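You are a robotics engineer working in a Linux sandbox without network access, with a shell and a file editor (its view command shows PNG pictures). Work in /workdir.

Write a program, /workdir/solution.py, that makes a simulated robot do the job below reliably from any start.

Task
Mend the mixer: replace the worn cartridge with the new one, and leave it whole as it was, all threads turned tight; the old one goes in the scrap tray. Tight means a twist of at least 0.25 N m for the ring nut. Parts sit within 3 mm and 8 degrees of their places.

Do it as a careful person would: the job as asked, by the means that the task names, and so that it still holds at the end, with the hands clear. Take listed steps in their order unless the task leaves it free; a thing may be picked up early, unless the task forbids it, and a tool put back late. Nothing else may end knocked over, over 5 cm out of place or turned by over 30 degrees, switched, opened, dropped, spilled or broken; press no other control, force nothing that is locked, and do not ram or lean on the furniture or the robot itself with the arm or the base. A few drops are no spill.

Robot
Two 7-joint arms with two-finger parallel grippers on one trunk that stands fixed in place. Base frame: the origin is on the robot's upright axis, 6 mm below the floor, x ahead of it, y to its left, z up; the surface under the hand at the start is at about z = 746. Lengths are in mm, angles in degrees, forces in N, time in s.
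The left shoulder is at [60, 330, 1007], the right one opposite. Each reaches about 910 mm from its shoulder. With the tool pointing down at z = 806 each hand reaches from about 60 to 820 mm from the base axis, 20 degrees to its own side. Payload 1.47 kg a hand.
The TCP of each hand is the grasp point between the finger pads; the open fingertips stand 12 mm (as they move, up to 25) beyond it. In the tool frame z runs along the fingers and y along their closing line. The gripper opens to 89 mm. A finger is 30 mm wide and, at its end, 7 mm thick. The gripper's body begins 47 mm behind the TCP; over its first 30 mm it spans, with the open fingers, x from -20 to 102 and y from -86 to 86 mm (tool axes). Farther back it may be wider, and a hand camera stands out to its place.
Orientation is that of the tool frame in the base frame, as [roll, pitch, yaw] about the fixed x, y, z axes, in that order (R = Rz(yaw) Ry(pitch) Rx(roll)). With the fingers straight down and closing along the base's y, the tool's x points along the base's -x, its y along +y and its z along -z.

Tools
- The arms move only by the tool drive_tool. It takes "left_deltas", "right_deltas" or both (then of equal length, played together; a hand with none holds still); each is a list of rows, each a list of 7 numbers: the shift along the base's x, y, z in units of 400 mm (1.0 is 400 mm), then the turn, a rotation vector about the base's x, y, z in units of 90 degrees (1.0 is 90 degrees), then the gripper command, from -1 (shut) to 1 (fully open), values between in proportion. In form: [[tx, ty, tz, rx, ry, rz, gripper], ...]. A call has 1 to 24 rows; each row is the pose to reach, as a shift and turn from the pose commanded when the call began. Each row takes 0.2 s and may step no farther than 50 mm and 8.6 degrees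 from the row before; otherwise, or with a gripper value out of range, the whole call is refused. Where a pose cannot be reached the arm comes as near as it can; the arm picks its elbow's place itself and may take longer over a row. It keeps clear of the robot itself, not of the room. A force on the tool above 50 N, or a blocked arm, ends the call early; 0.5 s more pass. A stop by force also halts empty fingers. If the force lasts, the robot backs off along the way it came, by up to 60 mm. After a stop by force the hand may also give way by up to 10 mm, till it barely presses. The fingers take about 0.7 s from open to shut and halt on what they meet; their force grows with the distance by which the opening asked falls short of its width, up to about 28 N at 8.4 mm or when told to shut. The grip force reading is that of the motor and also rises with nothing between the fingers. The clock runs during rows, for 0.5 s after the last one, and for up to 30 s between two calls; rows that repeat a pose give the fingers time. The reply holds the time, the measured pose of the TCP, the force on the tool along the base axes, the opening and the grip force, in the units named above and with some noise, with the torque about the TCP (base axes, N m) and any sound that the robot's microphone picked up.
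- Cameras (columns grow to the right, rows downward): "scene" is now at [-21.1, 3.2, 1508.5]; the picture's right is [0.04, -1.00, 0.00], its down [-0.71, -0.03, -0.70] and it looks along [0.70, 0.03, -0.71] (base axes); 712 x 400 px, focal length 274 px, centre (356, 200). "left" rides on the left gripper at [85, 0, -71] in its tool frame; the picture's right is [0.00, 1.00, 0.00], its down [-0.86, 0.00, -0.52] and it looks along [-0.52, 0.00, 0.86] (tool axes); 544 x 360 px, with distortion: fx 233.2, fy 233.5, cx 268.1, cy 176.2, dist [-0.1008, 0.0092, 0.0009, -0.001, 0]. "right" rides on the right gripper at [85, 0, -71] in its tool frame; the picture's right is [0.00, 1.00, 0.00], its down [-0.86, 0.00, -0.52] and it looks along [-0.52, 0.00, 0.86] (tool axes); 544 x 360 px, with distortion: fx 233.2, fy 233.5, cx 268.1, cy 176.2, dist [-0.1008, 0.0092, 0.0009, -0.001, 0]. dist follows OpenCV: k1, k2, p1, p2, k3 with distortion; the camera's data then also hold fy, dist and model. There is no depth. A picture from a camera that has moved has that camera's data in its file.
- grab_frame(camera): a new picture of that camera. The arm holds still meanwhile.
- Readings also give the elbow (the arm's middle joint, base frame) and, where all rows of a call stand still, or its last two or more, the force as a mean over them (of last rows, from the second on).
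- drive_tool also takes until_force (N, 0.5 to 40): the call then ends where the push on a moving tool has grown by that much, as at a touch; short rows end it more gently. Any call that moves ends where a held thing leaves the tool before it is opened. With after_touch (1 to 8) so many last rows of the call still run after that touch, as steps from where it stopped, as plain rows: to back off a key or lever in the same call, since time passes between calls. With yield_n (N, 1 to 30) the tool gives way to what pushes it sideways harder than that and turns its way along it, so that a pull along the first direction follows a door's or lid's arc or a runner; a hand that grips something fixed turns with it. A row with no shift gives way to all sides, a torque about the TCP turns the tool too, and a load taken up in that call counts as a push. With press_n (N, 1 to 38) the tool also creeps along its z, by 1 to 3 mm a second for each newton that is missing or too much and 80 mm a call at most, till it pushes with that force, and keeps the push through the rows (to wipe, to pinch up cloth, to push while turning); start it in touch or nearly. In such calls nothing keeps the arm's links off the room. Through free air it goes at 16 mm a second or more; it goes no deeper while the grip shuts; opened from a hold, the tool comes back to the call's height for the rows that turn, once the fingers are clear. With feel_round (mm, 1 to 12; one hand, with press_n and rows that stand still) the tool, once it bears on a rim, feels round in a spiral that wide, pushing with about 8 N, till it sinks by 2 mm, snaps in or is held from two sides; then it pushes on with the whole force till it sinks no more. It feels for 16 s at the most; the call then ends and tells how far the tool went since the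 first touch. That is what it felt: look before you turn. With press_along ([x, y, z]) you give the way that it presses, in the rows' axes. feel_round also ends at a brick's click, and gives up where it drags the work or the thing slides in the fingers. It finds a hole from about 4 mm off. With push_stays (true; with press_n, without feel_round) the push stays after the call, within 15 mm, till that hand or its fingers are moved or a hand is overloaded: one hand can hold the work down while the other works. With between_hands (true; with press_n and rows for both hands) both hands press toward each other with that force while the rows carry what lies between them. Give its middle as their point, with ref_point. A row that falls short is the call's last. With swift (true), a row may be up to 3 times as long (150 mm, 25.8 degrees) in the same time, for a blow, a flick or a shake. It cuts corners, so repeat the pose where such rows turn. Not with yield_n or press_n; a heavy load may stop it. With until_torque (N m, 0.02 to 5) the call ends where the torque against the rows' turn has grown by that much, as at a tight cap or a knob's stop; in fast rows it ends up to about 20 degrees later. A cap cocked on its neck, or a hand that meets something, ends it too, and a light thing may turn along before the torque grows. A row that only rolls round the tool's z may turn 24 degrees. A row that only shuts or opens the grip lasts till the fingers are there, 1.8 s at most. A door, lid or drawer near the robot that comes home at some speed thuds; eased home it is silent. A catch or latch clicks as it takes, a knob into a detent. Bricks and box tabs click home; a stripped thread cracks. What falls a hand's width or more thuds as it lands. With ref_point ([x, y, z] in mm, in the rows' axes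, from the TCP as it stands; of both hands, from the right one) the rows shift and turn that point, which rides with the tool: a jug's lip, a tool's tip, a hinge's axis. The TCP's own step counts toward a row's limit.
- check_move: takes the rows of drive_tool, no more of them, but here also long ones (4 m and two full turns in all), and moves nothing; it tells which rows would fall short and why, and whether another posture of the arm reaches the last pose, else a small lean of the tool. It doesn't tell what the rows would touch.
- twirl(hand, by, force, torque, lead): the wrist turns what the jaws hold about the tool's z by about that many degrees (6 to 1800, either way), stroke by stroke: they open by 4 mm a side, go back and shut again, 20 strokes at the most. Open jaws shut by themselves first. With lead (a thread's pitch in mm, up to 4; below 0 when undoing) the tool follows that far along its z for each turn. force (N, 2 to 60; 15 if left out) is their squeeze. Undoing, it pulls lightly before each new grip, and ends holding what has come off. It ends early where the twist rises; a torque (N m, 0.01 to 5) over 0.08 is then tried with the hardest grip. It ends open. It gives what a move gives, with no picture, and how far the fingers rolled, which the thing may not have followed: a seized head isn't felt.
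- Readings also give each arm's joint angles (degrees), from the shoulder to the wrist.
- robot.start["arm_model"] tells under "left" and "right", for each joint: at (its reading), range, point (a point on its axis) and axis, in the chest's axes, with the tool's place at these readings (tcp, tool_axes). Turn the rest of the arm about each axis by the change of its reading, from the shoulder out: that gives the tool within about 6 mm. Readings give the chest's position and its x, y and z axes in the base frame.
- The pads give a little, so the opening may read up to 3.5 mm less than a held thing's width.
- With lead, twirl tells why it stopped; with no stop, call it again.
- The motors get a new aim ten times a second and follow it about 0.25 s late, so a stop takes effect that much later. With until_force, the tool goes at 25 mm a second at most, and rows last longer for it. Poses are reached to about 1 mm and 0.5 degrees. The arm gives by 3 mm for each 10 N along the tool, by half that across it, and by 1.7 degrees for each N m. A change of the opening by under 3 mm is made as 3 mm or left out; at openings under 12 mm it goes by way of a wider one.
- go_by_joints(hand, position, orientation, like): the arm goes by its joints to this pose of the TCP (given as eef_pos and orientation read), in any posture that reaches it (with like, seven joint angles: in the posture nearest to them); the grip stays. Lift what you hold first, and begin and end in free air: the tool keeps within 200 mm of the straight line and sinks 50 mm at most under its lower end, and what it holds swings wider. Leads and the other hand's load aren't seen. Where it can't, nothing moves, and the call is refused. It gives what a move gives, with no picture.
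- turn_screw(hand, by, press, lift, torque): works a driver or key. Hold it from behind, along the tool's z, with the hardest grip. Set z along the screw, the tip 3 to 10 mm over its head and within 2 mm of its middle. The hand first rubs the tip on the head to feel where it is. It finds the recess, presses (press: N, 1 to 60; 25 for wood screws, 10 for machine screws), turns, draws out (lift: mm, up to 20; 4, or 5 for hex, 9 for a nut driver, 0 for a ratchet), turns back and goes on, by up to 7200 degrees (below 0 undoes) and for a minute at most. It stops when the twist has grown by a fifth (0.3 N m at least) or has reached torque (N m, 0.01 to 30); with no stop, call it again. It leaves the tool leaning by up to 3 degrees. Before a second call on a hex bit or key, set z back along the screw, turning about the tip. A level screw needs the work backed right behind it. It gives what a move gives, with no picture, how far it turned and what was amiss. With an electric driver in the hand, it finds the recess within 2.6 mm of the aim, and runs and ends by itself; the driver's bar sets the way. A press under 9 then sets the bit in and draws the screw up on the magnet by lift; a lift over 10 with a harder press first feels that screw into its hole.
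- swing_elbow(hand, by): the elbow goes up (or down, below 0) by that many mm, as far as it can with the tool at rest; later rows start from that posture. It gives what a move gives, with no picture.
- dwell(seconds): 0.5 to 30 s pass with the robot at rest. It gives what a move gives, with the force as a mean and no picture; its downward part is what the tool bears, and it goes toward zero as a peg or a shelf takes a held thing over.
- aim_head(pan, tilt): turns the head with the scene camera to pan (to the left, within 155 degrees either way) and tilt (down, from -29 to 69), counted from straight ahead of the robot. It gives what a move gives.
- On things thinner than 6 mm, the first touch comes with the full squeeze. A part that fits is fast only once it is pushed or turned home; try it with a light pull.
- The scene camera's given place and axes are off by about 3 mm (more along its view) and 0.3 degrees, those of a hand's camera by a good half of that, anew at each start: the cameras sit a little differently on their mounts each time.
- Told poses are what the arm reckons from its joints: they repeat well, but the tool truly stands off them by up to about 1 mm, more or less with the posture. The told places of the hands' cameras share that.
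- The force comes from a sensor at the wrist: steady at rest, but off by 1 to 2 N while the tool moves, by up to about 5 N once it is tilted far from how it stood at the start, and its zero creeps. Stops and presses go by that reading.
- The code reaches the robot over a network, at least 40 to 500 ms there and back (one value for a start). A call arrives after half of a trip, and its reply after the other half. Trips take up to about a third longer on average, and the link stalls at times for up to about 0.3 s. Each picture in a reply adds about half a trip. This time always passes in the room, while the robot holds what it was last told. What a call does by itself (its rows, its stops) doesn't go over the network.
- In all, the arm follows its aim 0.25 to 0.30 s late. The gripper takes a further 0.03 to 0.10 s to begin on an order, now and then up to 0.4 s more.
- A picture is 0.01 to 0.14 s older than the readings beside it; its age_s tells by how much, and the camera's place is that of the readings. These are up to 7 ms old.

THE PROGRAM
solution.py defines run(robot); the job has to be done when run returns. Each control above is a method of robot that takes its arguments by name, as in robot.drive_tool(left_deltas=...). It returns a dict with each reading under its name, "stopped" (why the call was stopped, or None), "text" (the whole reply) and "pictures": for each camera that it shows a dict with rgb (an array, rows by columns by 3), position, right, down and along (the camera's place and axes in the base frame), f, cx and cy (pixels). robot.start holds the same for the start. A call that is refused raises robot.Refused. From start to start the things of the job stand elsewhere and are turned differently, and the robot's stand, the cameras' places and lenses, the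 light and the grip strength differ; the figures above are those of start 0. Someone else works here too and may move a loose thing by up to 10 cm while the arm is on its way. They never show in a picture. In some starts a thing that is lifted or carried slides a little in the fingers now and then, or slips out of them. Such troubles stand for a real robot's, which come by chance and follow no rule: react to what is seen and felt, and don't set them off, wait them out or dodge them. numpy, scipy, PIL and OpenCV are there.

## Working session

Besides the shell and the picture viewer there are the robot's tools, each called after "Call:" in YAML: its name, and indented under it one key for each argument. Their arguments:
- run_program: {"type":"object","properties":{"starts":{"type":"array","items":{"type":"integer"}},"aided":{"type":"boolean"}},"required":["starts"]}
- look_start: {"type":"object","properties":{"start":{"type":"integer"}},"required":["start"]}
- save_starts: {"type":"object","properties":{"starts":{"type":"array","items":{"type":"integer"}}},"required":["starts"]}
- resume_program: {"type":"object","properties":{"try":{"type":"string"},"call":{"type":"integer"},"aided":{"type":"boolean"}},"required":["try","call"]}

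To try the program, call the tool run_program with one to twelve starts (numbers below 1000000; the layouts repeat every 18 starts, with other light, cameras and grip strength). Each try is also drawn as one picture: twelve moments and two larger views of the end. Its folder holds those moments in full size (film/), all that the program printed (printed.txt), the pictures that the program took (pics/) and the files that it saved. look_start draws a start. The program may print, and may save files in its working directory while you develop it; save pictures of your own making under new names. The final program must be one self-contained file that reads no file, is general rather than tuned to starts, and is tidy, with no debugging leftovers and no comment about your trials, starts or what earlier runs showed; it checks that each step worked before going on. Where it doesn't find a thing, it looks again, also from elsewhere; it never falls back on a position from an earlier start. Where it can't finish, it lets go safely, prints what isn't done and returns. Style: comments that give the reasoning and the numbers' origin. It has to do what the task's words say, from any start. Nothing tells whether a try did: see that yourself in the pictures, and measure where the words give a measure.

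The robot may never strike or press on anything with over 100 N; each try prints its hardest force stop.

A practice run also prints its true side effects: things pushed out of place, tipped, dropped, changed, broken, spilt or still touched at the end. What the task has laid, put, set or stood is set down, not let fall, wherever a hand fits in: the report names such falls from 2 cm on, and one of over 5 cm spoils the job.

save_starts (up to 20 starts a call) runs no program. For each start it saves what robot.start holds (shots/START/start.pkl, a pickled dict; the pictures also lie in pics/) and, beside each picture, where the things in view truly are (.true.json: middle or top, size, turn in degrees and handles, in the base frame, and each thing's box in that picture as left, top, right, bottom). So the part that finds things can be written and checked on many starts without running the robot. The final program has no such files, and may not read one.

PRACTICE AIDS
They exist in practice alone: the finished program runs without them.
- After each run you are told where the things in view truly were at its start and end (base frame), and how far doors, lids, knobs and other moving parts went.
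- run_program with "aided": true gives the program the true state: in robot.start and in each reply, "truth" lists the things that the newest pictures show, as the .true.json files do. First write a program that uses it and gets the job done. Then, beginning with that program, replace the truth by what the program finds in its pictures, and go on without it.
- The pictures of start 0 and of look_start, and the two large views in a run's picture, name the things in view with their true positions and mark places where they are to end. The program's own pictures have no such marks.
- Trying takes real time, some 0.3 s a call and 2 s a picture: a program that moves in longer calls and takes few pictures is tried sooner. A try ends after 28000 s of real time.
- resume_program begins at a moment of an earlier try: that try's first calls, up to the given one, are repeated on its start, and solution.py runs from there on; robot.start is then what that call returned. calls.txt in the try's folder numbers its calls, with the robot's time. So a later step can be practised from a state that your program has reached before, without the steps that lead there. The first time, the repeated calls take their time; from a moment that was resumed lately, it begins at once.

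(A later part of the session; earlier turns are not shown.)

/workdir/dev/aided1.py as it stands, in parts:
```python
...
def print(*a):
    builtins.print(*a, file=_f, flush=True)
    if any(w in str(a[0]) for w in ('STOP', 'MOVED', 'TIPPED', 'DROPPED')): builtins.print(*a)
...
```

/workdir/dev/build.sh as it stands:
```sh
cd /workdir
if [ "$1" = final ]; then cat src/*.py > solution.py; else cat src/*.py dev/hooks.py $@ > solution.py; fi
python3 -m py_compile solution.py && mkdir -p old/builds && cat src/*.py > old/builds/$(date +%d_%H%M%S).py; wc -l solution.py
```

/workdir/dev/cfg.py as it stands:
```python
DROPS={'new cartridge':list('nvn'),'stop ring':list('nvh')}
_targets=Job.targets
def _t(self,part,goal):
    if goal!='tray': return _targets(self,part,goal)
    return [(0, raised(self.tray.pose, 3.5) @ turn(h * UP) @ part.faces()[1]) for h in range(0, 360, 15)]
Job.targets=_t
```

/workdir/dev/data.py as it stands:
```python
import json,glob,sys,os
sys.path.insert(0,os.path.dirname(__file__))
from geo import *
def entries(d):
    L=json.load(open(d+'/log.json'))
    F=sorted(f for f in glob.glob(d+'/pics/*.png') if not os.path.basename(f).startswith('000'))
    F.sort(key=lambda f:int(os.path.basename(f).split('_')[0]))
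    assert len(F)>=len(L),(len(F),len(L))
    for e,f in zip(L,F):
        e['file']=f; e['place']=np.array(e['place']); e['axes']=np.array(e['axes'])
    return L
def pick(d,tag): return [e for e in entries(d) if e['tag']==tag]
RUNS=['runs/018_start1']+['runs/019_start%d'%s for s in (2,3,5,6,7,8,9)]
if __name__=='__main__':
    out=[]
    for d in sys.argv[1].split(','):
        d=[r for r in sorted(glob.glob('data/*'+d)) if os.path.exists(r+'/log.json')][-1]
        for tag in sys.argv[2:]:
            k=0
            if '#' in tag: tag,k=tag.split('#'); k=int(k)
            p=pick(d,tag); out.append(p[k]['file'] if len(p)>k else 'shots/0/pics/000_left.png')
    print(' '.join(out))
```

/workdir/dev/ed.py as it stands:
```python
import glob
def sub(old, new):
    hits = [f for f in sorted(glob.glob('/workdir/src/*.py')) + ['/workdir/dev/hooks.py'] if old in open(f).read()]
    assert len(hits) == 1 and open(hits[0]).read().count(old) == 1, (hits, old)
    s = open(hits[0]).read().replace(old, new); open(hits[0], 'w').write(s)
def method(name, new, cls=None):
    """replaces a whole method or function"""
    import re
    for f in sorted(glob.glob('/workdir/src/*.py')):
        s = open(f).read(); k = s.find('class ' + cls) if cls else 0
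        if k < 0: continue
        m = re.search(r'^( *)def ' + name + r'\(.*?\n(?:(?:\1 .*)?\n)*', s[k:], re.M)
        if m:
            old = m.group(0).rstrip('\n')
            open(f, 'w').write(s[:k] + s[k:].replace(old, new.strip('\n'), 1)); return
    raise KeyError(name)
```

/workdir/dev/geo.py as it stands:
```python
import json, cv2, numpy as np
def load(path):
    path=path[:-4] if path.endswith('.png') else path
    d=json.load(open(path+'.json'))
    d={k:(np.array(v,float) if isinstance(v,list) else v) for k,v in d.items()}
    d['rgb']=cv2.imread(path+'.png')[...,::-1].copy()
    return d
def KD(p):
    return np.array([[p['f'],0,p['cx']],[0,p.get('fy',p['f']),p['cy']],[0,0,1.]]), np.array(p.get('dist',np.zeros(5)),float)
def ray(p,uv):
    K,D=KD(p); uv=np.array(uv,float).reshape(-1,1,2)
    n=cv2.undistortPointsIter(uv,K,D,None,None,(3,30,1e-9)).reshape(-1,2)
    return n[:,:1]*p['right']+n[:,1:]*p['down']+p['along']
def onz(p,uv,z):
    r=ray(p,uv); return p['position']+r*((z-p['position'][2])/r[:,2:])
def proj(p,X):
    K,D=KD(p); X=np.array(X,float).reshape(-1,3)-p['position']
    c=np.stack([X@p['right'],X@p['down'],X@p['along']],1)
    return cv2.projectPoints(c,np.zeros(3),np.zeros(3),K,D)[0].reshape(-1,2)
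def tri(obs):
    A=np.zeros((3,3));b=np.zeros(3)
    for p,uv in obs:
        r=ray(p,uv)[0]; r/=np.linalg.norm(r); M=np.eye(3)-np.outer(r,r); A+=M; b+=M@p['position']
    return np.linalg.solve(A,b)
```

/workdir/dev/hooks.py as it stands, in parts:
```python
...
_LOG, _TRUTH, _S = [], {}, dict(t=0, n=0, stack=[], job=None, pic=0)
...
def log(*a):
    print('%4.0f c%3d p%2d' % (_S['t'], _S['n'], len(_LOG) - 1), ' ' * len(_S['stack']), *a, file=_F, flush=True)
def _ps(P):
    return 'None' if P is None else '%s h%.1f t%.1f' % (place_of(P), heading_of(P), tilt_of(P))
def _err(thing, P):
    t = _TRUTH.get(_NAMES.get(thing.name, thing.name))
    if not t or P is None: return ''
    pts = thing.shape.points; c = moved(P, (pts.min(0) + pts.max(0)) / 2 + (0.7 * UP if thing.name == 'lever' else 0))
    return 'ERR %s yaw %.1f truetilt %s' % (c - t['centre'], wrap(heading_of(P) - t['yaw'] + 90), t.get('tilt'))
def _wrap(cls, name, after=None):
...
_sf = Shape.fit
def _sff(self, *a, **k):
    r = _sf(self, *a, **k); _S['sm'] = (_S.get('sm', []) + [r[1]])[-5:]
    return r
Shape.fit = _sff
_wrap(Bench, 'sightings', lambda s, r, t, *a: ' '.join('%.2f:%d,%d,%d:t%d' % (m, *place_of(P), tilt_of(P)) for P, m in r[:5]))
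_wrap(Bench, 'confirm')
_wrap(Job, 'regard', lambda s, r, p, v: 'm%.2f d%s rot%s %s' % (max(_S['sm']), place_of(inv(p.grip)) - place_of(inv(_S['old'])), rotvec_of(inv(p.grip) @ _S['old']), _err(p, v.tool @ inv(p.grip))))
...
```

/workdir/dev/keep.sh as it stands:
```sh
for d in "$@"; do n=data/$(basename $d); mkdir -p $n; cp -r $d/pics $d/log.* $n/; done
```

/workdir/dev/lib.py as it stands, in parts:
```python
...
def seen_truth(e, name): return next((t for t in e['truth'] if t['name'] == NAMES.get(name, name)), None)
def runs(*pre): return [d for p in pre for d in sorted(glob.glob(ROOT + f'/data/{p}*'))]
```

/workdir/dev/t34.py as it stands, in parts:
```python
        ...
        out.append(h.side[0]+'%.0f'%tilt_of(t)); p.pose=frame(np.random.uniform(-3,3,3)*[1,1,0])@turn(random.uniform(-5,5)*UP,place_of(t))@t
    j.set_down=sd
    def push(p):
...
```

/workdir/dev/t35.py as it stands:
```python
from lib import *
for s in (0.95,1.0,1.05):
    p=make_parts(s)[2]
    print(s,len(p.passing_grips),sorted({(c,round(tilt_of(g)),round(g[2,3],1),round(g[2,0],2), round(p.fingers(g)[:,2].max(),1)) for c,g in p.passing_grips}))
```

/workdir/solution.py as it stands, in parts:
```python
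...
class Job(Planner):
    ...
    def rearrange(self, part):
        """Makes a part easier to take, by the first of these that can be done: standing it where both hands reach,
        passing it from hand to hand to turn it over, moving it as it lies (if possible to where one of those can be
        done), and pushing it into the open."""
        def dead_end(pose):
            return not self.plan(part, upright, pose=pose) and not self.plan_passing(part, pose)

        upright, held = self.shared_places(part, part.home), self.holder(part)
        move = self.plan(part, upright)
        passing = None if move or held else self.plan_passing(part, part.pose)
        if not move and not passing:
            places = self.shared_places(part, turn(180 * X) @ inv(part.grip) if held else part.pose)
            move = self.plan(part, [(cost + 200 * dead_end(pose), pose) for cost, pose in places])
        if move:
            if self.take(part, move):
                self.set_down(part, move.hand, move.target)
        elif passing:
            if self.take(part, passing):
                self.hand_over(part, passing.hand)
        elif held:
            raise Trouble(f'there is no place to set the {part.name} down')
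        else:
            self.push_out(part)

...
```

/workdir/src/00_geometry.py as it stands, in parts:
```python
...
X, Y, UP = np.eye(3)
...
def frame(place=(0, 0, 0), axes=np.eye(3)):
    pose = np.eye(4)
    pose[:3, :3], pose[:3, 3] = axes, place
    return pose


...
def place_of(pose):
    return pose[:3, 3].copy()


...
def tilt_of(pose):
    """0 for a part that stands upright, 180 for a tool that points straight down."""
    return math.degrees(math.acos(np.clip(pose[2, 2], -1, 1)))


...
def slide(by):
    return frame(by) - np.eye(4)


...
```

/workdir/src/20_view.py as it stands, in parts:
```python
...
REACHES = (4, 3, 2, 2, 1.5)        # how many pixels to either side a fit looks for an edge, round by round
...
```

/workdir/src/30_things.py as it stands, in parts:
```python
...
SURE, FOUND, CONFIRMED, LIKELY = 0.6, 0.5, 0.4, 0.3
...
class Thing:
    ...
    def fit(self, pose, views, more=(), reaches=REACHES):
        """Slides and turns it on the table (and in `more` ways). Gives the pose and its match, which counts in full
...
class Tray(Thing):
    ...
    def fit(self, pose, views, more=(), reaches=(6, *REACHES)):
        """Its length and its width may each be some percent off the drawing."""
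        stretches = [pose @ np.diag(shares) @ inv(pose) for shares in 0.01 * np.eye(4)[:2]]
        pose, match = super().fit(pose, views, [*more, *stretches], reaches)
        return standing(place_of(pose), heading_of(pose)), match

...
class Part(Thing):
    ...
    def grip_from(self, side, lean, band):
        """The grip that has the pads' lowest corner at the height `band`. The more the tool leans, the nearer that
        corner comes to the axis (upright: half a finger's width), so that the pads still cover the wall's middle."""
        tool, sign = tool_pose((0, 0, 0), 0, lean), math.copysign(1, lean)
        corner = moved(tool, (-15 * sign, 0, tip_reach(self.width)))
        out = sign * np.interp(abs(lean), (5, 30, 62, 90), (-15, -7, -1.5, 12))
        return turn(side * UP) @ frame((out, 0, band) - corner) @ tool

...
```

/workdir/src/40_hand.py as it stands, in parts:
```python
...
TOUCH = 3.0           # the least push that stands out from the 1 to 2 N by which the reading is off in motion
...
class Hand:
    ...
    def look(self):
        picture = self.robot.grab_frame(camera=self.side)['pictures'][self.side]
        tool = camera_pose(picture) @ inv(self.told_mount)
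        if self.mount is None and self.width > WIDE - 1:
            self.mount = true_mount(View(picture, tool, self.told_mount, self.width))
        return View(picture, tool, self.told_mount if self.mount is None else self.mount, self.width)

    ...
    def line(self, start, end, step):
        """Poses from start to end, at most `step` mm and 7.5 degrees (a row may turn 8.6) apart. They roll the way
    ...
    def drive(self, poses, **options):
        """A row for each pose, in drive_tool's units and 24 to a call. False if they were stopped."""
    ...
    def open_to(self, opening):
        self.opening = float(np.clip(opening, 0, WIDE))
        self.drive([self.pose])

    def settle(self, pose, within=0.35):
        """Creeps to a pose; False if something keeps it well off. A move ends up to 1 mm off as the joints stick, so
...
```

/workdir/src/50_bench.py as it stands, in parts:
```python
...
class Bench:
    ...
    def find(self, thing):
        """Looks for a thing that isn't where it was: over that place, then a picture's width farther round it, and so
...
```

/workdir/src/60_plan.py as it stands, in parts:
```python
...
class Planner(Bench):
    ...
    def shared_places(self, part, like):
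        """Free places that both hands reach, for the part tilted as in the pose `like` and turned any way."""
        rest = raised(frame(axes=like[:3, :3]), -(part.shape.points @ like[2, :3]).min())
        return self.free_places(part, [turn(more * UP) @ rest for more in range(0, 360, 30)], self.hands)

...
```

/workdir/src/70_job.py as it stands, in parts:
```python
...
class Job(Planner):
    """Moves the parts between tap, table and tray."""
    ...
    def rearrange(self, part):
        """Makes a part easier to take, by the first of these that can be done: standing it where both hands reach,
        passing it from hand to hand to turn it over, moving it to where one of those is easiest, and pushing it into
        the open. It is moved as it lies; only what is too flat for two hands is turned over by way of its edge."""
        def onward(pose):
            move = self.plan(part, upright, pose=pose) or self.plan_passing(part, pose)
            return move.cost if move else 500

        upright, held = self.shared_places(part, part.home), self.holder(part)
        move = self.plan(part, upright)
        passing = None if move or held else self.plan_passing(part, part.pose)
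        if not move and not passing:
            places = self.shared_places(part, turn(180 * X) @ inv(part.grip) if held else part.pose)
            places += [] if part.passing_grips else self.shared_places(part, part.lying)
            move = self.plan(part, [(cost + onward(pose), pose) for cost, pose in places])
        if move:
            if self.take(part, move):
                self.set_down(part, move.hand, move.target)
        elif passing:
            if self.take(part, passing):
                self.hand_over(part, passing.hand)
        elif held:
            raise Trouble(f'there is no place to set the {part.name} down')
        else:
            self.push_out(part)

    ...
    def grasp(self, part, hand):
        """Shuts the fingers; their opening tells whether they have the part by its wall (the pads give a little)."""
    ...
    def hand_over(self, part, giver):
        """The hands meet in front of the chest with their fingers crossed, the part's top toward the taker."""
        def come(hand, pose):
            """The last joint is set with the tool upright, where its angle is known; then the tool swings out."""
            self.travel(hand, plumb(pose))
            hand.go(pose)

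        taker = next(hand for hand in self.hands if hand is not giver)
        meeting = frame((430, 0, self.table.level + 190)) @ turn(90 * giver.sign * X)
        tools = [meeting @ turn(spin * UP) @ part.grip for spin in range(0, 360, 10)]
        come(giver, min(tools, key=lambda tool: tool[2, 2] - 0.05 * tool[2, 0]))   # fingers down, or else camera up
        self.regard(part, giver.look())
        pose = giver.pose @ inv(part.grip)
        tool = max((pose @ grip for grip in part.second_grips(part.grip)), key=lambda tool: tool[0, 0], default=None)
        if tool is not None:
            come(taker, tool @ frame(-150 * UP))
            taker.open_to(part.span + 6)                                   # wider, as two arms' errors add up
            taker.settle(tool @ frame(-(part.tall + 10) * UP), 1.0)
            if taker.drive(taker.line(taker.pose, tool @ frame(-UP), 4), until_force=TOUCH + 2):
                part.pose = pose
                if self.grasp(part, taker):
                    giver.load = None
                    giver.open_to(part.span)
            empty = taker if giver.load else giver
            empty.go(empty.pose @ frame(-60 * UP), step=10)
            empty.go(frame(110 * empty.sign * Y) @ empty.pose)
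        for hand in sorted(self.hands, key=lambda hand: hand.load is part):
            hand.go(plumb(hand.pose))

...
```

```bash
cd /workdir && for f in $(grep -l "hand_over" runs/0[34]*/log.txt); do grep -A6 "hand_over" $f | grep -m3 "regard" | sed "s|^|$(basename $(dirname $f)) |; s/  */ /g" | cut -c1-150; done | head -30
```

```text
030_start156 324 c144 p25 regard dome m0.72 d[ 0.5 0.1 -3.3] rot[ 0. -0.8 0. ] ERR [ 0.5 -0.7 0.6] yaw -10.8 truetilt 1 
030_start157 242 c115 p20 regard dome m0.82 d[-1.1 0.1 -2.1] rot[ 0. -0.5 -0. ] ERR [-0. -0.4 0.3] yaw -153.5 truetilt 0 
030_start157 349 c163 p29 regard dome m0.75 d[-0.7 0. -1.6] rot[-0. -0.5 -0. ] ERR [-0.2 -0.4 0. ] yaw -38.4 truetilt 0 
030_start157 448 c213 p38 regard dome m0.76 d[-0.8 0.1 0.8] rot[-0. -0.4 -0. ] ERR [-0.1 -0.2 0.7] yaw 151.8 truetilt 1 
030_start158 241 c112 p20 regard dome m0.76 d[-0.3 -0.2 0. ] rot[-0. -0. -0.] ERR [0. 1.7 0.4] yaw 139.7 truetilt 0 
030_start158 347 c164 p29 regard dome m0.81 d[ 0.1 -0.1 -1.8] rot[-0. -0.8 -0. ] ERR [0.3 0.3 0.5] yaw -88.9 truetilt 0 
030_start158 561 c279 p48 regard lever m0.84 d[ 0.3 0.1 -0. ] rot[-0. 0. -0.6] ERR [ 1.3 0.7 -1.8] yaw 1.3 truetilt 3 
032_start181 1462 c672 p142 regard ring nut m0.75 d[ 0.3 -0.1 3.4] rot[ 0. 2.3 -0. ] ERR [-0.3 -0.5 -0.7] yaw 139.1 truetilt 2 
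040_start212 554 c211 p32 regard new cartridge m0.84 d[-1. -0. 2.4] rot[-0. 0.3 -3.3] ERR [ 1.3 -1.1 -0.2] yaw -0.1 truetilt 1 
040_start217 757 c303 p47 regard lever m0.70 d[-0.1 0.3 1.4] rot[ 0. 3.6 -0.7] ERR [ 0.9 -0.9 -0.4] yaw 0.7 truetilt 4 
040_start220 1020 c385 p73 regard lever m0.66 d[-1.3 0.4 -0.7] rot[-0.1 1.5 -3.4] ERR [ 1.9 0.1 -0.4] yaw -0.4 truetilt 4 
```

```bash
cd /workdir/dev && python3 - <<'EOF'
from ed import *
sub('''        the open. It is moved as it lies; only what is too flat for two hands is turned over by way of its edge."""''','''        the open."""''')
sub('''passing it from hand to hand to turn it over, moving it to where one of those is easiest, and pushing it into
        the open."""''','''passing it from hand to hand to turn it over, moving it as it lies to where one of those is easiest, and
        pushing it into the open."""''')
sub('''            places += [] if part.passing_grips else self.shared_places(part, part.lying)
''','')
sub("(-15, -7, -1.5, 12))","(-15, -min(7, self.tall / 2), -1.5, 12))")
sub('''            taker.open_to(part.span + 6)                                   # wider, as two arms' errors add up
            taker.settle(tool @ frame(-(part.tall + 10) * UP), 1.0)
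            if taker.drive(taker.line(taker.pose, tool @ frame(-UP), 4), until_force=TOUCH + 2):
                part.pose = pose
                if self.grasp(part, taker):
                    giver.load = None
                    giver.open_to(part.span)
''','''            taker.open_to(part.span + 6)
            taker.settle(tool @ frame(-(part.tall + 10) * UP), 1.0)
            ways = [slide(2 * axis) for axis in (X, Y, UP)]                # the two arms' errors add up
            seen, match = part.shape.fit(pose, [taker.look()], ways, (8, 6, *REACHES))
            part.pose = seen if match > FOUND else pose
            poses = taker.line(taker.pose, part.pose @ inv(pose) @ tool, 4)
            if taker.drive(poses, until_force=TOUCH + 2) and self.grasp(part, taker):
                giver.load = None
                giver.open_to(part.span)
''')
sub('''    r = _sf(self, *a, **k); _S['sm']''','''    r = _sf(self, *a, **k)
    if _S['stack'] and _S['stack'][-1].startswith('hand_over'): log('   hand_over sees', place_of(r[0]) - place_of(a[0]), 'm%.2f' % r[1])
    _S['sm']''')
sub("_wrap(Bench, 'confirm')","_wrap(Bench, 'confirm'); _wrap(StopRing, 'read_face', lambda s, r, v: 'DROPPED-FACE %s m%.2f %s %s' % (r, _S['fits'][-1][1], _ps(s.pose), _err(s, s.pose)))")
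EOF
python3 t35.py | sed 's/np.float64//g'
sed -i "s/    j.set_down=sd/    j.set_down=sd; j.hand_over=lambda p,h: (out.append('pass'), setattr(p,'pose',standing(place_of(p.pose))))/" t34.py
time (for k in 0 1 2; do OMP_NUM_THREADS=1 OPENBLAS_NUM_THREADS=1 timeout 550 python3 t34.py $k & done; wait)
```

```text
0.95 144 [(20, 28, (-22.3), (-0.47), (6.4)), (20, 28, (-22.3), (0.47), (6.4)), (20, 40, (-22.0), (-0.64), (6.4)), (20, 40, (-22.0), (0.64), (12.4))]
1.0 144 [(20, 28, (-21.9), (-0.47), (6.8)), (20, 28, (-21.9), (0.47), (6.8)), (20, 40, (-21.6), (-0.64), (6.8)), (20, 40, (-21.6), (0.64), (12.8))]
1.05 144 [(20, 28, (-21.4), (-0.47), (7.1)), (20, 28, (-21.4), (0.47), (7.1)), (20, 40, (-21.2), (-0.64), (7.1)), (20, 40, (-21.2), (0.64), (13.2))]
198 [538. 189. 746.] [587. 165. 754.] ['peek19+pass', 'peek2+pass']
199 [526.  41. 742.] [572.  70. 750.] ['peek19+pass', 'peek4+pass']
200 [502. 201. 736.] [445. 153. 744.] ['peek14+pass', 'l0+peek35+pass']
201 [545. 204. 732.] [594. 181. 741.] ['peek16+pass', 'peek2+pass']
202 [553. 165. 736.] [602. 142. 744.] ['peek18+pass', 'peek2+pass']
203 [512.  69. 737.] [561.  93. 745.] ['peek31+pass', 'peek4+pass']
204 [586.   3. 731.] [617.  69. 739.] ['peek26+pass', 'peek6+pass']
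205 [461. 205. 733.] [397. 187. 742.] ['peek24+pass', 'l0+peek37+pass']
206 [539. 264. 737.] [578. 239. 744.] ['peek12+pass', 'peek2+pass']
207 [557. 243. 739.] [607. 219. 747.] ['peek12+pass', 'peek2+pass']
208 [523. 179. 741.] [525. -14. 749.] ['peek15+pass', 'l0+peek19+pass']
209 [504. 270. 733.] [433. 165. 741.] ['peek12+pass', 'l0+peek38+pass']
210 [527. 162. 742.] [572. 136. 750.] ['peek22+pass', 'peek2+pass']
211 [508. 168. 739.] [479. 122. 747.] ['peek21+pass', 'l0+peek42+pass']
212 [551. 160. 734.] [601. 143. 741.] ['peek21+pass', 'peek3+pass']
213 [518. 343. 742.] [569. 324. 750.] ['peek12+pass', 'peek2+pass']
215 [533. 201. 749.] [579. 176. 758.] ['peek19+pass', 'peek2+pass']
214 [538.  97. 736.] [587. 117. 744.] ['peek23+pass', 'peek5+pass']
real	0m41.868s
user	1m20.327s
sys	0m0.548s
```

```bash
cd /workdir && cat > dev/flip.py <<'EOF'

_bring2 = Job.bring
def _b2(self, part, goal):
    _bring2(self, part, goal)
    if part.name == 'stop ring' and goal == 'table':
        try:
            part.pose = part.pose @ part.upturned
            for _ in range(4):
                if tilt_of(part.pose) > 20: self.rearrange(part)
        except Lost:
            pass
        log('DROPPED flipped'); self.find(part)
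Job.bring = _b2
EOF
echo "DROPS={'stop ring':list('vn')}" > dev/cfg.py; sh dev/build.sh dev/drops.py dev/flip.py dev/cfg.py
```

```text
1746 solution.py
```

Call:
run_program:
  starts: [198,201,204,207,211,213,215,220]
  aided: true

```text
start 198: the program ran to its end; ended at 726 s after 342 calls; force stops 0; side effects: none; picture: runs/042_start198/film.png
truly, at the start (base frame, mm): new cartridge middle [689.0, -25.0, 781.0], turned 138.0 degrees; dome cover middle [703.0, 111.0, 842.0], turned -91.0 degrees; tap lever middle [673.0, 112.0, 874.0], turned -91.0 degrees; scrap top [674.0, -177.0, 749.0], turned -114.0 degrees
truly, at the end (base frame, mm): new cartridge middle [689.0, -25.0, 781.0], turned 138.0 degrees; hot stop ring middle [702.0, 111.0, 849.0], turned 174.0 degrees; ring nut middle [703.0, 111.0, 838.0], turned -91.0 degrees; dome cover middle [571.0, 3.0, 763.0], turned -91.0 degrees; tap lever middle [647.0, 262.0, 760.0], turned -91.0 degrees; worn cartridge middle [701.0, 111.0, 840.0], turned -91.0 degrees; scrap top [674.0, -177.0, 749.0], turned -114.0 degrees
Stopped: all drops made good. Not done: dome to the tap; lever to the tap.

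start 201: the program ran to its end; ended at 576 s after 255 calls; force stops 0; side effects: none; picture: runs/042_start201/film.png
truly, at the start (base frame, mm): new cartridge middle [642.0, -207.0, 768.0], turned -112.0 degrees; dome cover middle [710.0, 128.0, 831.0], turned -88.0 degrees; tap lever middle [680.0, 127.0, 864.0], turned -88.0 degrees; scrap top [806.0, -190.0, 736.0], turned -76.0 degrees
truly, at the end (base frame, mm): new cartridge middle [642.0, -207.0, 768.0], turned -112.0 degrees; hot stop ring middle [710.0, 128.0, 838.0], turned -127.0 degrees; ring nut middle [710.0, 128.0, 827.0], turned -88.0 degrees; dome cover middle [574.0, 23.0, 749.0], turned -88.0 degrees; tap lever middle [628.0, 256.0, 749.0], turned -49.0 degrees; worn cartridge middle [709.0, 128.0, 829.0], turned -88.0 degrees; scrap top [806.0, -190.0, 736.0], turned -76.0 degrees
Stopped: all drops made good. Not done: dome to the tap; lever to the tap.

start 204: the program ran to its end; ended at 593 s after 286 calls; force stops 0; side effects: none; picture: runs/042_start204/film.png
truly, at the start (base frame, mm): new cartridge middle [765.0, 81.0, 765.0], turned 43.0 degrees; dome cover middle [690.0, 224.0, 828.0], turned -91.0 degrees; tap lever middle [661.0, 225.0, 860.0], turned -91.0 degrees; scrap top [531.0, 154.0, 734.0], turned 50.0 degrees; scrap tray middle [531.0, 154.0, 743.0], turned 50.0 degrees
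truly, at the end (base frame, mm): new cartridge middle [765.0, 81.0, 765.0], turned 43.0 degrees; hot stop ring middle [690.0, 224.0, 834.0], turned -176.0 degrees; ring nut middle [690.0, 224.0, 823.0], turned -91.0 degrees; dome cover middle [520.0, 312.0, 748.0], turned -91.0 degrees; tap lever middle [641.0, 375.0, 744.0], turned -90.0 degrees; worn cartridge middle [689.0, 224.0, 825.0], turned -91.0 degrees; scrap top [531.0, 154.0, 734.0], turned 50.0 degrees; scrap tray middle [531.0, 154.0, 743.0], turned 50.0 degrees
Stopped: all drops made good. Not done: dome to the tap; lever to the tap.

start 207: the program ran to its end; ended at 594 s after 291 calls; force stops 0; side effects: none; picture: runs/042_start207/film.png
truly, at the start (base frame, mm): new cartridge middle [527.0, -64.0, 775.0], turned -45.0 degrees; dome cover middle [723.0, 163.0, 840.0], turned -92.0 degrees; tap lever middle [693.0, 164.0, 873.0], turned -92.0 degrees; scrap top [692.0, -88.0, 742.0], turned -79.0 degrees
truly, at the end (base frame, mm): new cartridge middle [527.0, -64.0, 775.0], turned -45.0 degrees; hot stop ring middle [723.0, 163.0, 846.0], turned 31.0 degrees; ring nut middle [723.0, 163.0, 835.0], turned -92.0 degrees; dome cover middle [583.0, 63.0, 756.0], turned -92.0 degrees; tap lever middle [646.0, 319.0, 753.0], turned -91.0 degrees; worn cartridge middle [722.0, 163.0, 837.0], turned -92.0 degrees; scrap top [692.0, -88.0, 742.0], turned -79.0 degrees
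Stopped: all drops made good. Not done: dome to the tap; lever to the tap.

start 211: the program ran to its end; ended at 702 s after 323 calls; force stops 0; side effects: none; picture: runs/042_start211/film.png
truly, at the start (base frame, mm): new cartridge middle [793.0, 91.0, 777.0], turned 104.0 degrees; dome cover middle [706.0, 196.0, 841.0], turned -86.0 degrees; tap lever middle [676.0, 194.0, 875.0], turned -86.0 degrees; scrap top [624.0, 29.0, 745.0], turned 108.0 degrees; scrap tray middle [624.0, 29.0, 754.0], turned 108.0 degrees
truly, at the end (base frame, mm): new cartridge middle [793.0, 91.0, 777.0], turned 104.0 degrees; hot stop ring middle [706.0, 196.0, 848.0], turned 153.0 degrees; ring nut middle [706.0, 196.0, 837.0], turned -86.0 degrees; dome cover middle [532.0, 270.0, 759.0], turned -87.0 degrees; tap lever middle [647.0, 349.0, 755.0], turned -86.0 degrees; worn cartridge middle [705.0, 196.0, 839.0], turned -86.0 degrees; scrap top [624.0, 29.0, 745.0], turned 108.0 degrees
Stopped: all drops made good. Not done: dome to the tap; lever to the tap.

start 213: the program ran to its end; ended at 673 s after 298 calls; force stops 0; side effects: none; picture: runs/042_start213/film.png
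truly, at the start (base frame, mm): new cartridge middle [540.0, 200.0, 777.0], turned -164.0 degrees; dome cover middle [686.0, 278.0, 840.0], turned -84.0 degrees; tap lever middle [657.0, 275.0, 873.0], turned -84.0 degrees; scrap top [602.0, -56.0, 745.0], turned -59.0 degrees; scrap tray middle [602.0, -56.0, 755.0], turned -59.0 degrees
truly, at the end (base frame, mm): new cartridge middle [540.0, 200.0, 777.0], turned -164.0 degrees; hot stop ring middle [687.0, 278.0, 847.0], turned 96.0 degrees; ring nut middle [686.0, 278.0, 835.0], turned -84.0 degrees; dome cover middle [640.0, 114.0, 759.0], turned -84.0 degrees; tap lever middle [599.0, 426.0, 756.0], turned -84.0 degrees; worn cartridge middle [685.0, 278.0, 837.0], turned -84.0 degrees; scrap top [602.0, -56.0, 745.0], turned -59.0 degrees
Stopped: all drops made good. Not done: dome to the tap; lever to the tap.

start 215: the program ran to its end; ended at 561 s after 257 calls; force stops 0; side effects: none; picture: runs/042_start215/film.png
truly, at the start (base frame, mm): new cartridge middle [648.0, -88.0, 786.0], turned 77.0 degrees; dome cover middle [686.0, 119.0, 852.0], turned -88.0 degrees; tap lever middle [655.0, 118.0, 886.0], turned -88.0 degrees; scrap top [788.0, -75.0, 752.0], turned -97.0 degrees
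truly, at the end (base frame, mm): new cartridge middle [648.0, -88.0, 786.0], turned 77.0 degrees; hot stop ring middle [687.0, 119.0, 859.0], turned -157.0 degrees; ring nut middle [686.0, 119.0, 847.0], turned -88.0 degrees; dome cover middle [547.0, 10.0, 767.0], turned -88.0 degrees; tap lever middle [646.0, 273.0, 764.0], turned -87.0 degrees; worn cartridge middle [685.0, 119.0, 849.0], turned -88.0 degrees; scrap top [788.0, -75.0, 752.0], turned -97.0 degrees
Stopped: all drops made good. Not done: dome to the tap; lever to the tap.

start 220: the program ran to its end; ended at 596 s after 296 calls; force stops 0; side effects: none; picture: runs/042_start220/film.png
truly, at the start (base frame, mm): new cartridge middle [657.0, -19.0, 770.0], turned -110.0 degrees; dome cover middle [717.0, 88.0, 832.0], turned -92.0 degrees; tap lever middle [688.0, 90.0, 864.0], turned -92.0 degrees; scrap top [584.0, -162.0, 739.0], turned 55.0 degrees; scrap tray middle [584.0, -162.0, 748.0], turned 55.0 degrees
truly, at the end (base frame, mm): new cartridge middle [657.0, -19.0, 770.0], turned -110.0 degrees; hot stop ring middle [717.0, 88.0, 838.0], turned 70.0 degrees; ring nut middle [717.0, 88.0, 828.0], turned -92.0 degrees; dome cover middle [555.0, 6.0, 753.0], turned -92.0 degrees; tap lever middle [644.0, 244.0, 750.0], turned -92.0 degrees; worn cartridge middle [716.0, 88.0, 830.0], turned -92.0 degrees; scrap top [584.0, -162.0, 739.0], turned 55.0 degrees
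Stopped: all drops made good. Not done: dome to the tap; lever to the tap.
```

```bash
cd /workdir && N=1 python3 dev/brief.py 042 >/dev/null; for d in runs/042*; do echo == $d; grep -E "DROPPED|hand_over|RAISED|regard stop|False m|blocked" $d/log.txt | sed -E 's/ +/ /g; s/^ ?[0-9]+ c ?[0-9]+ //; s/stop ring //; s/\[[ 0-9.-]*\] h[-0-9.]+ t/t/; s/ERR \[[^]]*\] yaw [-0-9.]+ //; s/DROPPED-FACE//; s/truetilt/tt/' | grep -vE "hand_over None|regard m0.[6-9]. d\[ ?-?[01]\.[0-9]? -?0\.[0-9]? -?0\.[0-9]? ?\]" | tr '\n' '|' ; echo; done
```

```text
== runs/042_start198
p18 hand_over sees [-0.3 0.9 0. ] m0.70|p20 DROPPED flipped|p30 read_face  True m0.72 t180.0 |p34 hand_over sees [-0.8 0.9 -0.6] m0.75|p38 DROPPED v t49.9|p38 advance RAISED Lost()|p44 read_face  True m0.71 t0.0 tt 0 |p46 DROPPED n t4.4|p46 advance RAISED Lost()|p52 read_face  True m0.69 t180.0 |p53 check False m0.84 t180.0 |p59 read_face  True m0.75 t180.0 |p60 check False m0.84 t180.0 |p66 read_face  True m0.76 t180.0 |p70 hand_over sees [-1. 0.3 0.2] m0.75|
== runs/042_start201
p 8 set_down lever RAISED Lost()|p 8 advance lever RAISED Lost()|p20 hand_over sees [-0.1 -0.1 -0.6] m0.79|p22 DROPPED flipped|p28 read_face  True m0.78 t180.0 tt 180 |p31 regard m0.68 d[-2.3 -0. 4. ] rot[ 0. 3. -0.] tt 86 |p32 hand_over sees [-0.2 1.2 3.9] m0.77|p36 DROPPED v t49.1|p36 advance RAISED Lost()|p42 read_face  True m0.72 t0.0 tt 0 |p44 DROPPED n t4.6|p44 advance RAISED Lost()|p50 read_face  True m0.70 t0.0 tt 0 |
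== runs/042_start204
p18 hand_over sees [ 0. -0.8 -0. ] m0.83|p20 DROPPED flipped|p26 read_face  True m0.81 t180.0 |p27 check False m0.87 t180.0 tt 180 |p33 read_face  True m0.77 t180.0 tt 180 |p37 hand_over sees [ 0.5 -0.1 -0.8] m0.83|p41 DROPPED v t49.2|p41 advance RAISED Lost()|p47 read_face  True m0.71 t0.0 tt 0 |p49 DROPPED n t4.5|p49 advance RAISED Lost()|p55 read_face  True m0.70 t0.0 tt 0 |
== runs/042_start207
p18 hand_over sees [ 0.4 -0.9 -1.2] m0.78|p20 DROPPED flipped|p26 read_face  True m0.74 t180.0 tt 180 |p30 hand_over sees [ 0.8 -0.9 -1.9] m0.80|p34 DROPPED v t54.9|p34 advance RAISED Lost()|p40 read_face  True m0.75 t180.0 tt 180 |p44 hand_over sees [ 0.3 -0.7 -0.6] m0.80|p48 DROPPED n t0.0|p48 advance RAISED Lost()|p54 read_face  True m0.76 t0.0 tt 0 |
== runs/042_start211
p18 hand_over sees [-0.3 1. 1.9] m0.83|p20 DROPPED flipped|p26 read_face  True m0.76 t180.0 |p30 hand_over sees [-0.5 0.2 1.4] m0.79|p34 DROPPED v t54.7|p34 advance RAISED Lost()|p40 read_face  True m0.76 t180.0 tt 180 |p44 hand_over sees [0.1 1.3 0.2] m0.80|p48 DROPPED n t0.1|p48 advance RAISED Lost()|p54 read_face  True m0.74 t180.0 |p58 hand_over sees [ 0.5 -0.5 1.7] m0.76|p59 regard m0.89 d[-2. -0.1 2.5] rot[-0. -4.1 0. ] tt 3 |
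== runs/042_start213
p18 hand_over sees [-0.3 -0.7 -0.1] m0.82|p20 DROPPED flipped|p26 read_face  True m0.76 t180.0 tt 180 |p30 hand_over sees [-0.9 -0.7 -1. ] m0.87|p34 DROPPED v t55.0|p34 advance RAISED Lost()|p40 read_face  True m0.72 t180.0 |p44 hand_over sees [ 0.2 -0.9 -0.9] m0.79|p48 DROPPED n t0.5|p48 advance RAISED Lost()|p54 read_face  True m0.77 t0.0 tt 0 |
== runs/042_start215
p18 hand_over sees [ 0.2 1.3 -0.3] m0.74|p20 DROPPED flipped|p26 read_face  True m0.76 t180.0 |p30 hand_over sees [-0.1 1.2 -0. ] m0.71|p34 DROPPED v t49.4|p34 advance RAISED Lost()|p40 read_face  True m0.70 t0.0 tt 0 |p42 DROPPED n t4.2|p42 advance RAISED Lost()|p48 read_face  True m0.69 t0.0 tt 0 |
== runs/042_start220
p18 hand_over sees [-0.1 -0.7 0.1] m0.78|p20 DROPPED flipped|p26 read_face  True m0.82 t180.0 |p30 hand_over sees [-0.2 -1. -0.1] m0.83|p34 DROPPED v t78.2|p34 advance RAISED Lost()|p40 read_face  True m0.76 t180.0 tt 180 |p44 hand_over sees [ 0.1 -0.5 0.6] m0.85|p48 DROPPED n t2.8|p48 advance RAISED Lost()|p54 read_face  True m0.66 t0.0 tt 0 |
```

```bash
cd /workdir/dev && cat t18.py; python3 - <<'EOF'
from lib import *
for d in runs('042'):
    L=entries(d); print(d[-3:],[(seen_truth(e,'stop ring') or {}).get('tilt') for e in L if 'seated' in e['tag']],end=' ')
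EOF
python3 t18.py "stop ring" 042_start198:53,60,67 042_start204:27,34 040_start219:37
```

```text
from lib import *
# raw + overlay at the pose logged next: NAME run:k,k ...
A,B=[],[]
for a in sys.argv[2:]:
    d,ks=a.split(':'); L=session(runs(d)[0])
    for k in map(int,ks.split(',')):
        e=L[k]; T=things(L)[sys.argv[1]]; v=view(e)
        j=k+1
        while j<len(L)-1 and L[j]['tag']==e['tag'] and 'confirm' in e['tag']: j+=1
        n=L[min(j,len(L)-1)]; P=np.array(n['poses'][T.name])
        if e['load']==T.name: P=v.tool@inv(np.array(e['grip']))
        t=seen_truth(e,T.name)
        c=np.array(t['centre']) if t else moved(P,T.tall/2*UP)
        q=v.project(c); h=max(T.radius*1.6,np.ptp(T.shape.points,axis=0).max()*0.7)*233/norm(c-v.eye)*float(os.environ.get('Z',1.0))
        kw=dict(box=np.array((q[0]-h,q[1]-h,q[0]+h,q[1]+h)),sc=300/(2*h),label=f'{d[-3:]} {k} {t and t.get("tilt")}')
        A+=[draw(v,[],**kw)]; B+=[draw(v,[(T.shape,P)],**kw)]
ims=[]
for i in range(0,len(A),5): ims+=(A[i:i+5]+[A[0]*0]*5)[:5]+(B[i:i+5]+[A[0]*0]*5)[:5]
sheet(ims,5)
198 [0] 201 [0] 204 [0] 207 [0] 211 [0] 213 [0] 215 [0] 220 [0] 
```

View /workdir/pics/m.png

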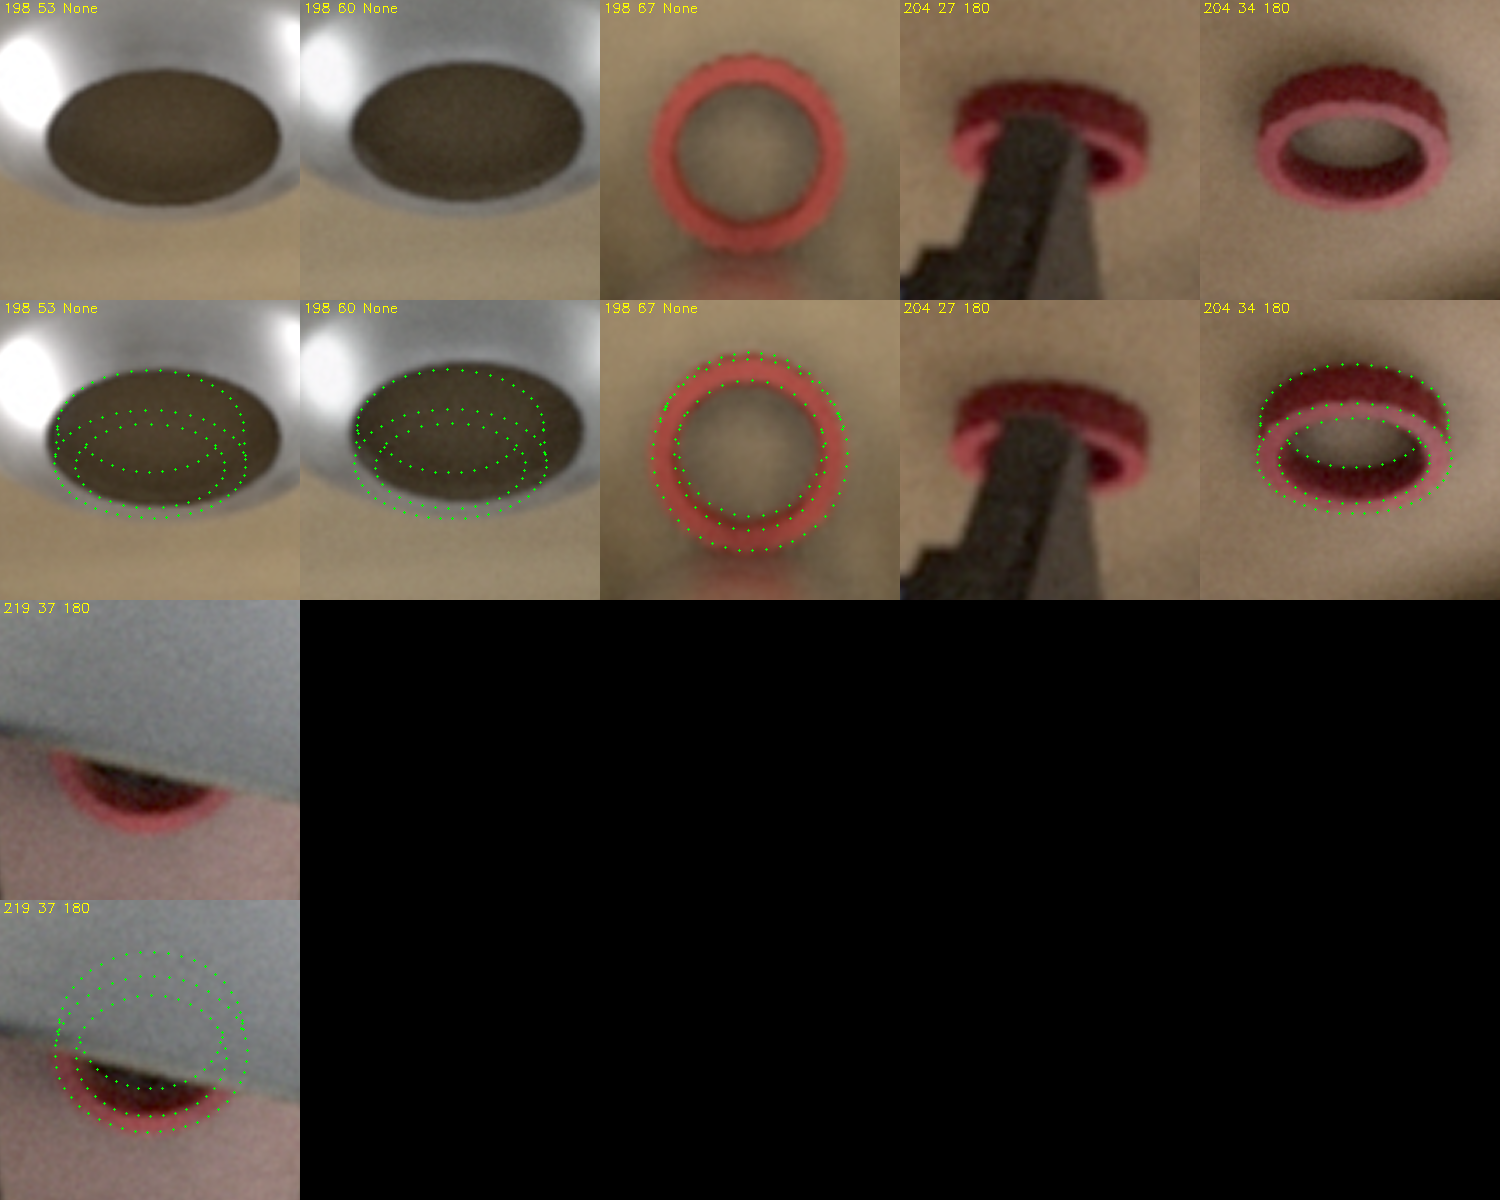

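```bash
cd /workdir; grep -n -B22 "slide_on stop ring False" runs/040_start211/log.txt | sed -E 's/ +/ /g' | cut -c1-200; echo; grep -B4 -A6 "check scrap tray False" runs/040_start213/log.txt | sed -E 's/ +/ /g' | cut -c1-170; echo; grep "check dome" runs/040_start220/log.txt | sed -E 's/ +/ /g' | cut -c1-170
```

```text
102- 493 c199 p28 check ring nut True m0.85 [617. 444.4 739.1] h-176.4 t0.0 ERR [-1. -0.6 -1.3] yaw 0.6 truetilt 0 
103- 496 c201 p28 sink False 
104- 496 c202 p29 check ring nut True m0.81 [616.9 444.4 739.1] h-176.4 t0.0 ERR [-1.1 -0.6 -1.3] yaw 0.6 truetilt 0 
105- 502 c206 p29 grasp ring nut True dw -0.4 F 27.6 
106- 502 c206 p29 pick_up ring nut True 
107- 509 c209 p30 regard ring nut m0.74 d[ 0.2 -0. 0. ] rot[-0. -0. -0.] ERR [-0.5 -0.3 -1.7] yaw 0.8 truetilt 0 
108- 515 c211 p30 sink True gap 3.7 
109- 515 c211 p30 slide_on ring nut True 
110- 597 c218 p30 said: fingers rolled: 1028.0 | strokes: 8 | stopped: the twist at the wrist rose to the torque asked for
111- 597 c218 p30 tighten ring nut True 
112- 598 c220 p31 rise -0.50 score 57 next 2
113- 598 c220 p31 seated ring nut True 
114- 598 c220 p31 fasten ring nut True 
115- 598 c220 p31 advance ring nut True 
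116- 598 c220 p31 bring ring nut None 
117- 598 c220 p31 plan stop ring left cost 1 side 160 lean 0 -> [705.7 196.1 843. ] h-176.4 t0.0 
118- 605 c223 p32 check stop ring True m0.89 [507.5 167.4 739.1] h-176.4 t0.0 ERR [-1.5 0.4 -1.9] yaw -0.4 truetilt 0 
119- 609 c225 p32 sink False 
120- 609 c226 p33 check stop ring True m0.89 [507.4 167.4 739.1] h-176.4 t0.0 ERR [-1.6 0.4 -1.9] yaw -0.4 truetilt 0 
121- 615 c232 p33 grasp stop ring True dw 1.0 F 28.2 
122- 615 c232 p33 pick_up stop ring True 
123- 622 c235 p34 regard stop ring m0.88 d[-0.7 -0.1 -3. ] rot[-0. -1.9 0. ] ERR [-0.8 0.2 -1.8] yaw -10.3 truetilt 1 
124: 622 c235 p34 slide_on stop ring False 

 388 c120 p17 regard worn cartridge m0.83 d[ 0.1 0.1 -0. ] rot[0. 0. 2.1] ERR [-0.4 0.2 0.3] yaw -2.7 truetilt 1 
 388 c120 p17 check scrap tray True m0.84 [602.3 -56.7 739.7] h121.2 t0.0 ERR [ 0.3 -0.7 11.7] yaw -89.8 truetilt 0 
 395 c122 p17 sink True gap 3.9 
 398 c125 p18 check worn cartridge True m0.76 [600.9 -54.2 743.2] h155.7 t0.0 ERR [-0.3 1.4 -2.4] yaw -0.3 truetilt 0 
 398 c125 p18 check scrap tray False m0.76 [602.3 -56.7 739.7] h121.2 t0.0 ERR [ 0.3 -0.7 11.7] yaw -89.8 truetilt 0 
 407 c130 p20 sightings scrap tray 0.98:601,-55,742:t0 0.98:601,-55,742:t0 
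 423 c135 p22 sightings scrap tray 0.75:601,-55,739:t0 0.75:601,-55,739:t0 
 423 c135 p22 confirm scrap tray True 
 423 c135 p22 find scrap tray None m0.76 [601.5 -55.7 739.4] h-58.7 t0.0 ERR [-0.5 0.3 11.4] yaw 90.3 truetilt 0 
 423 c135 p22 set_down worn cartridge True (6s cpu)
 423 c135 p22 advance worn cartridge True (6s cpu)

 205 c 68 p14 check dome True m0.59 [670.1 246.5 737. ] h177.4 t0.0 ERR [0.1 0.5 1.2] yaw -0.6 truetilt 0 
 667 c230 p38 check dome False m0.86 [670.1 246.5 737. ] h177.4 t0.0 ERR [0.1 0.5 1.2] yaw -0.6 truetilt 0 
 699 c243 p43 check dome False m0.62 [669.9 246.3 736. ] h177.4 t0.0 ERR [-0.1 0.3 0.1] yaw -0.6 truetilt 0 
 730 c256 p48 check dome True m0.41 [669.6 246.4 735.8] h177.4 t0.0 ERR [-0.4 0.4 -0.1] yaw -0.6 truetilt 0 
 734 c259 p49 check dome True m0.68 [669.6 246.8 735.8] h177.4 t0.0 ERR [-0.4 0.8 -0.1] yaw -0.6 truetilt 0 
```

```bash
cd /workdir/dev && python3 t18.py "dome" 040_start220:14,38,43,48,49
```

```text
(no output)
```

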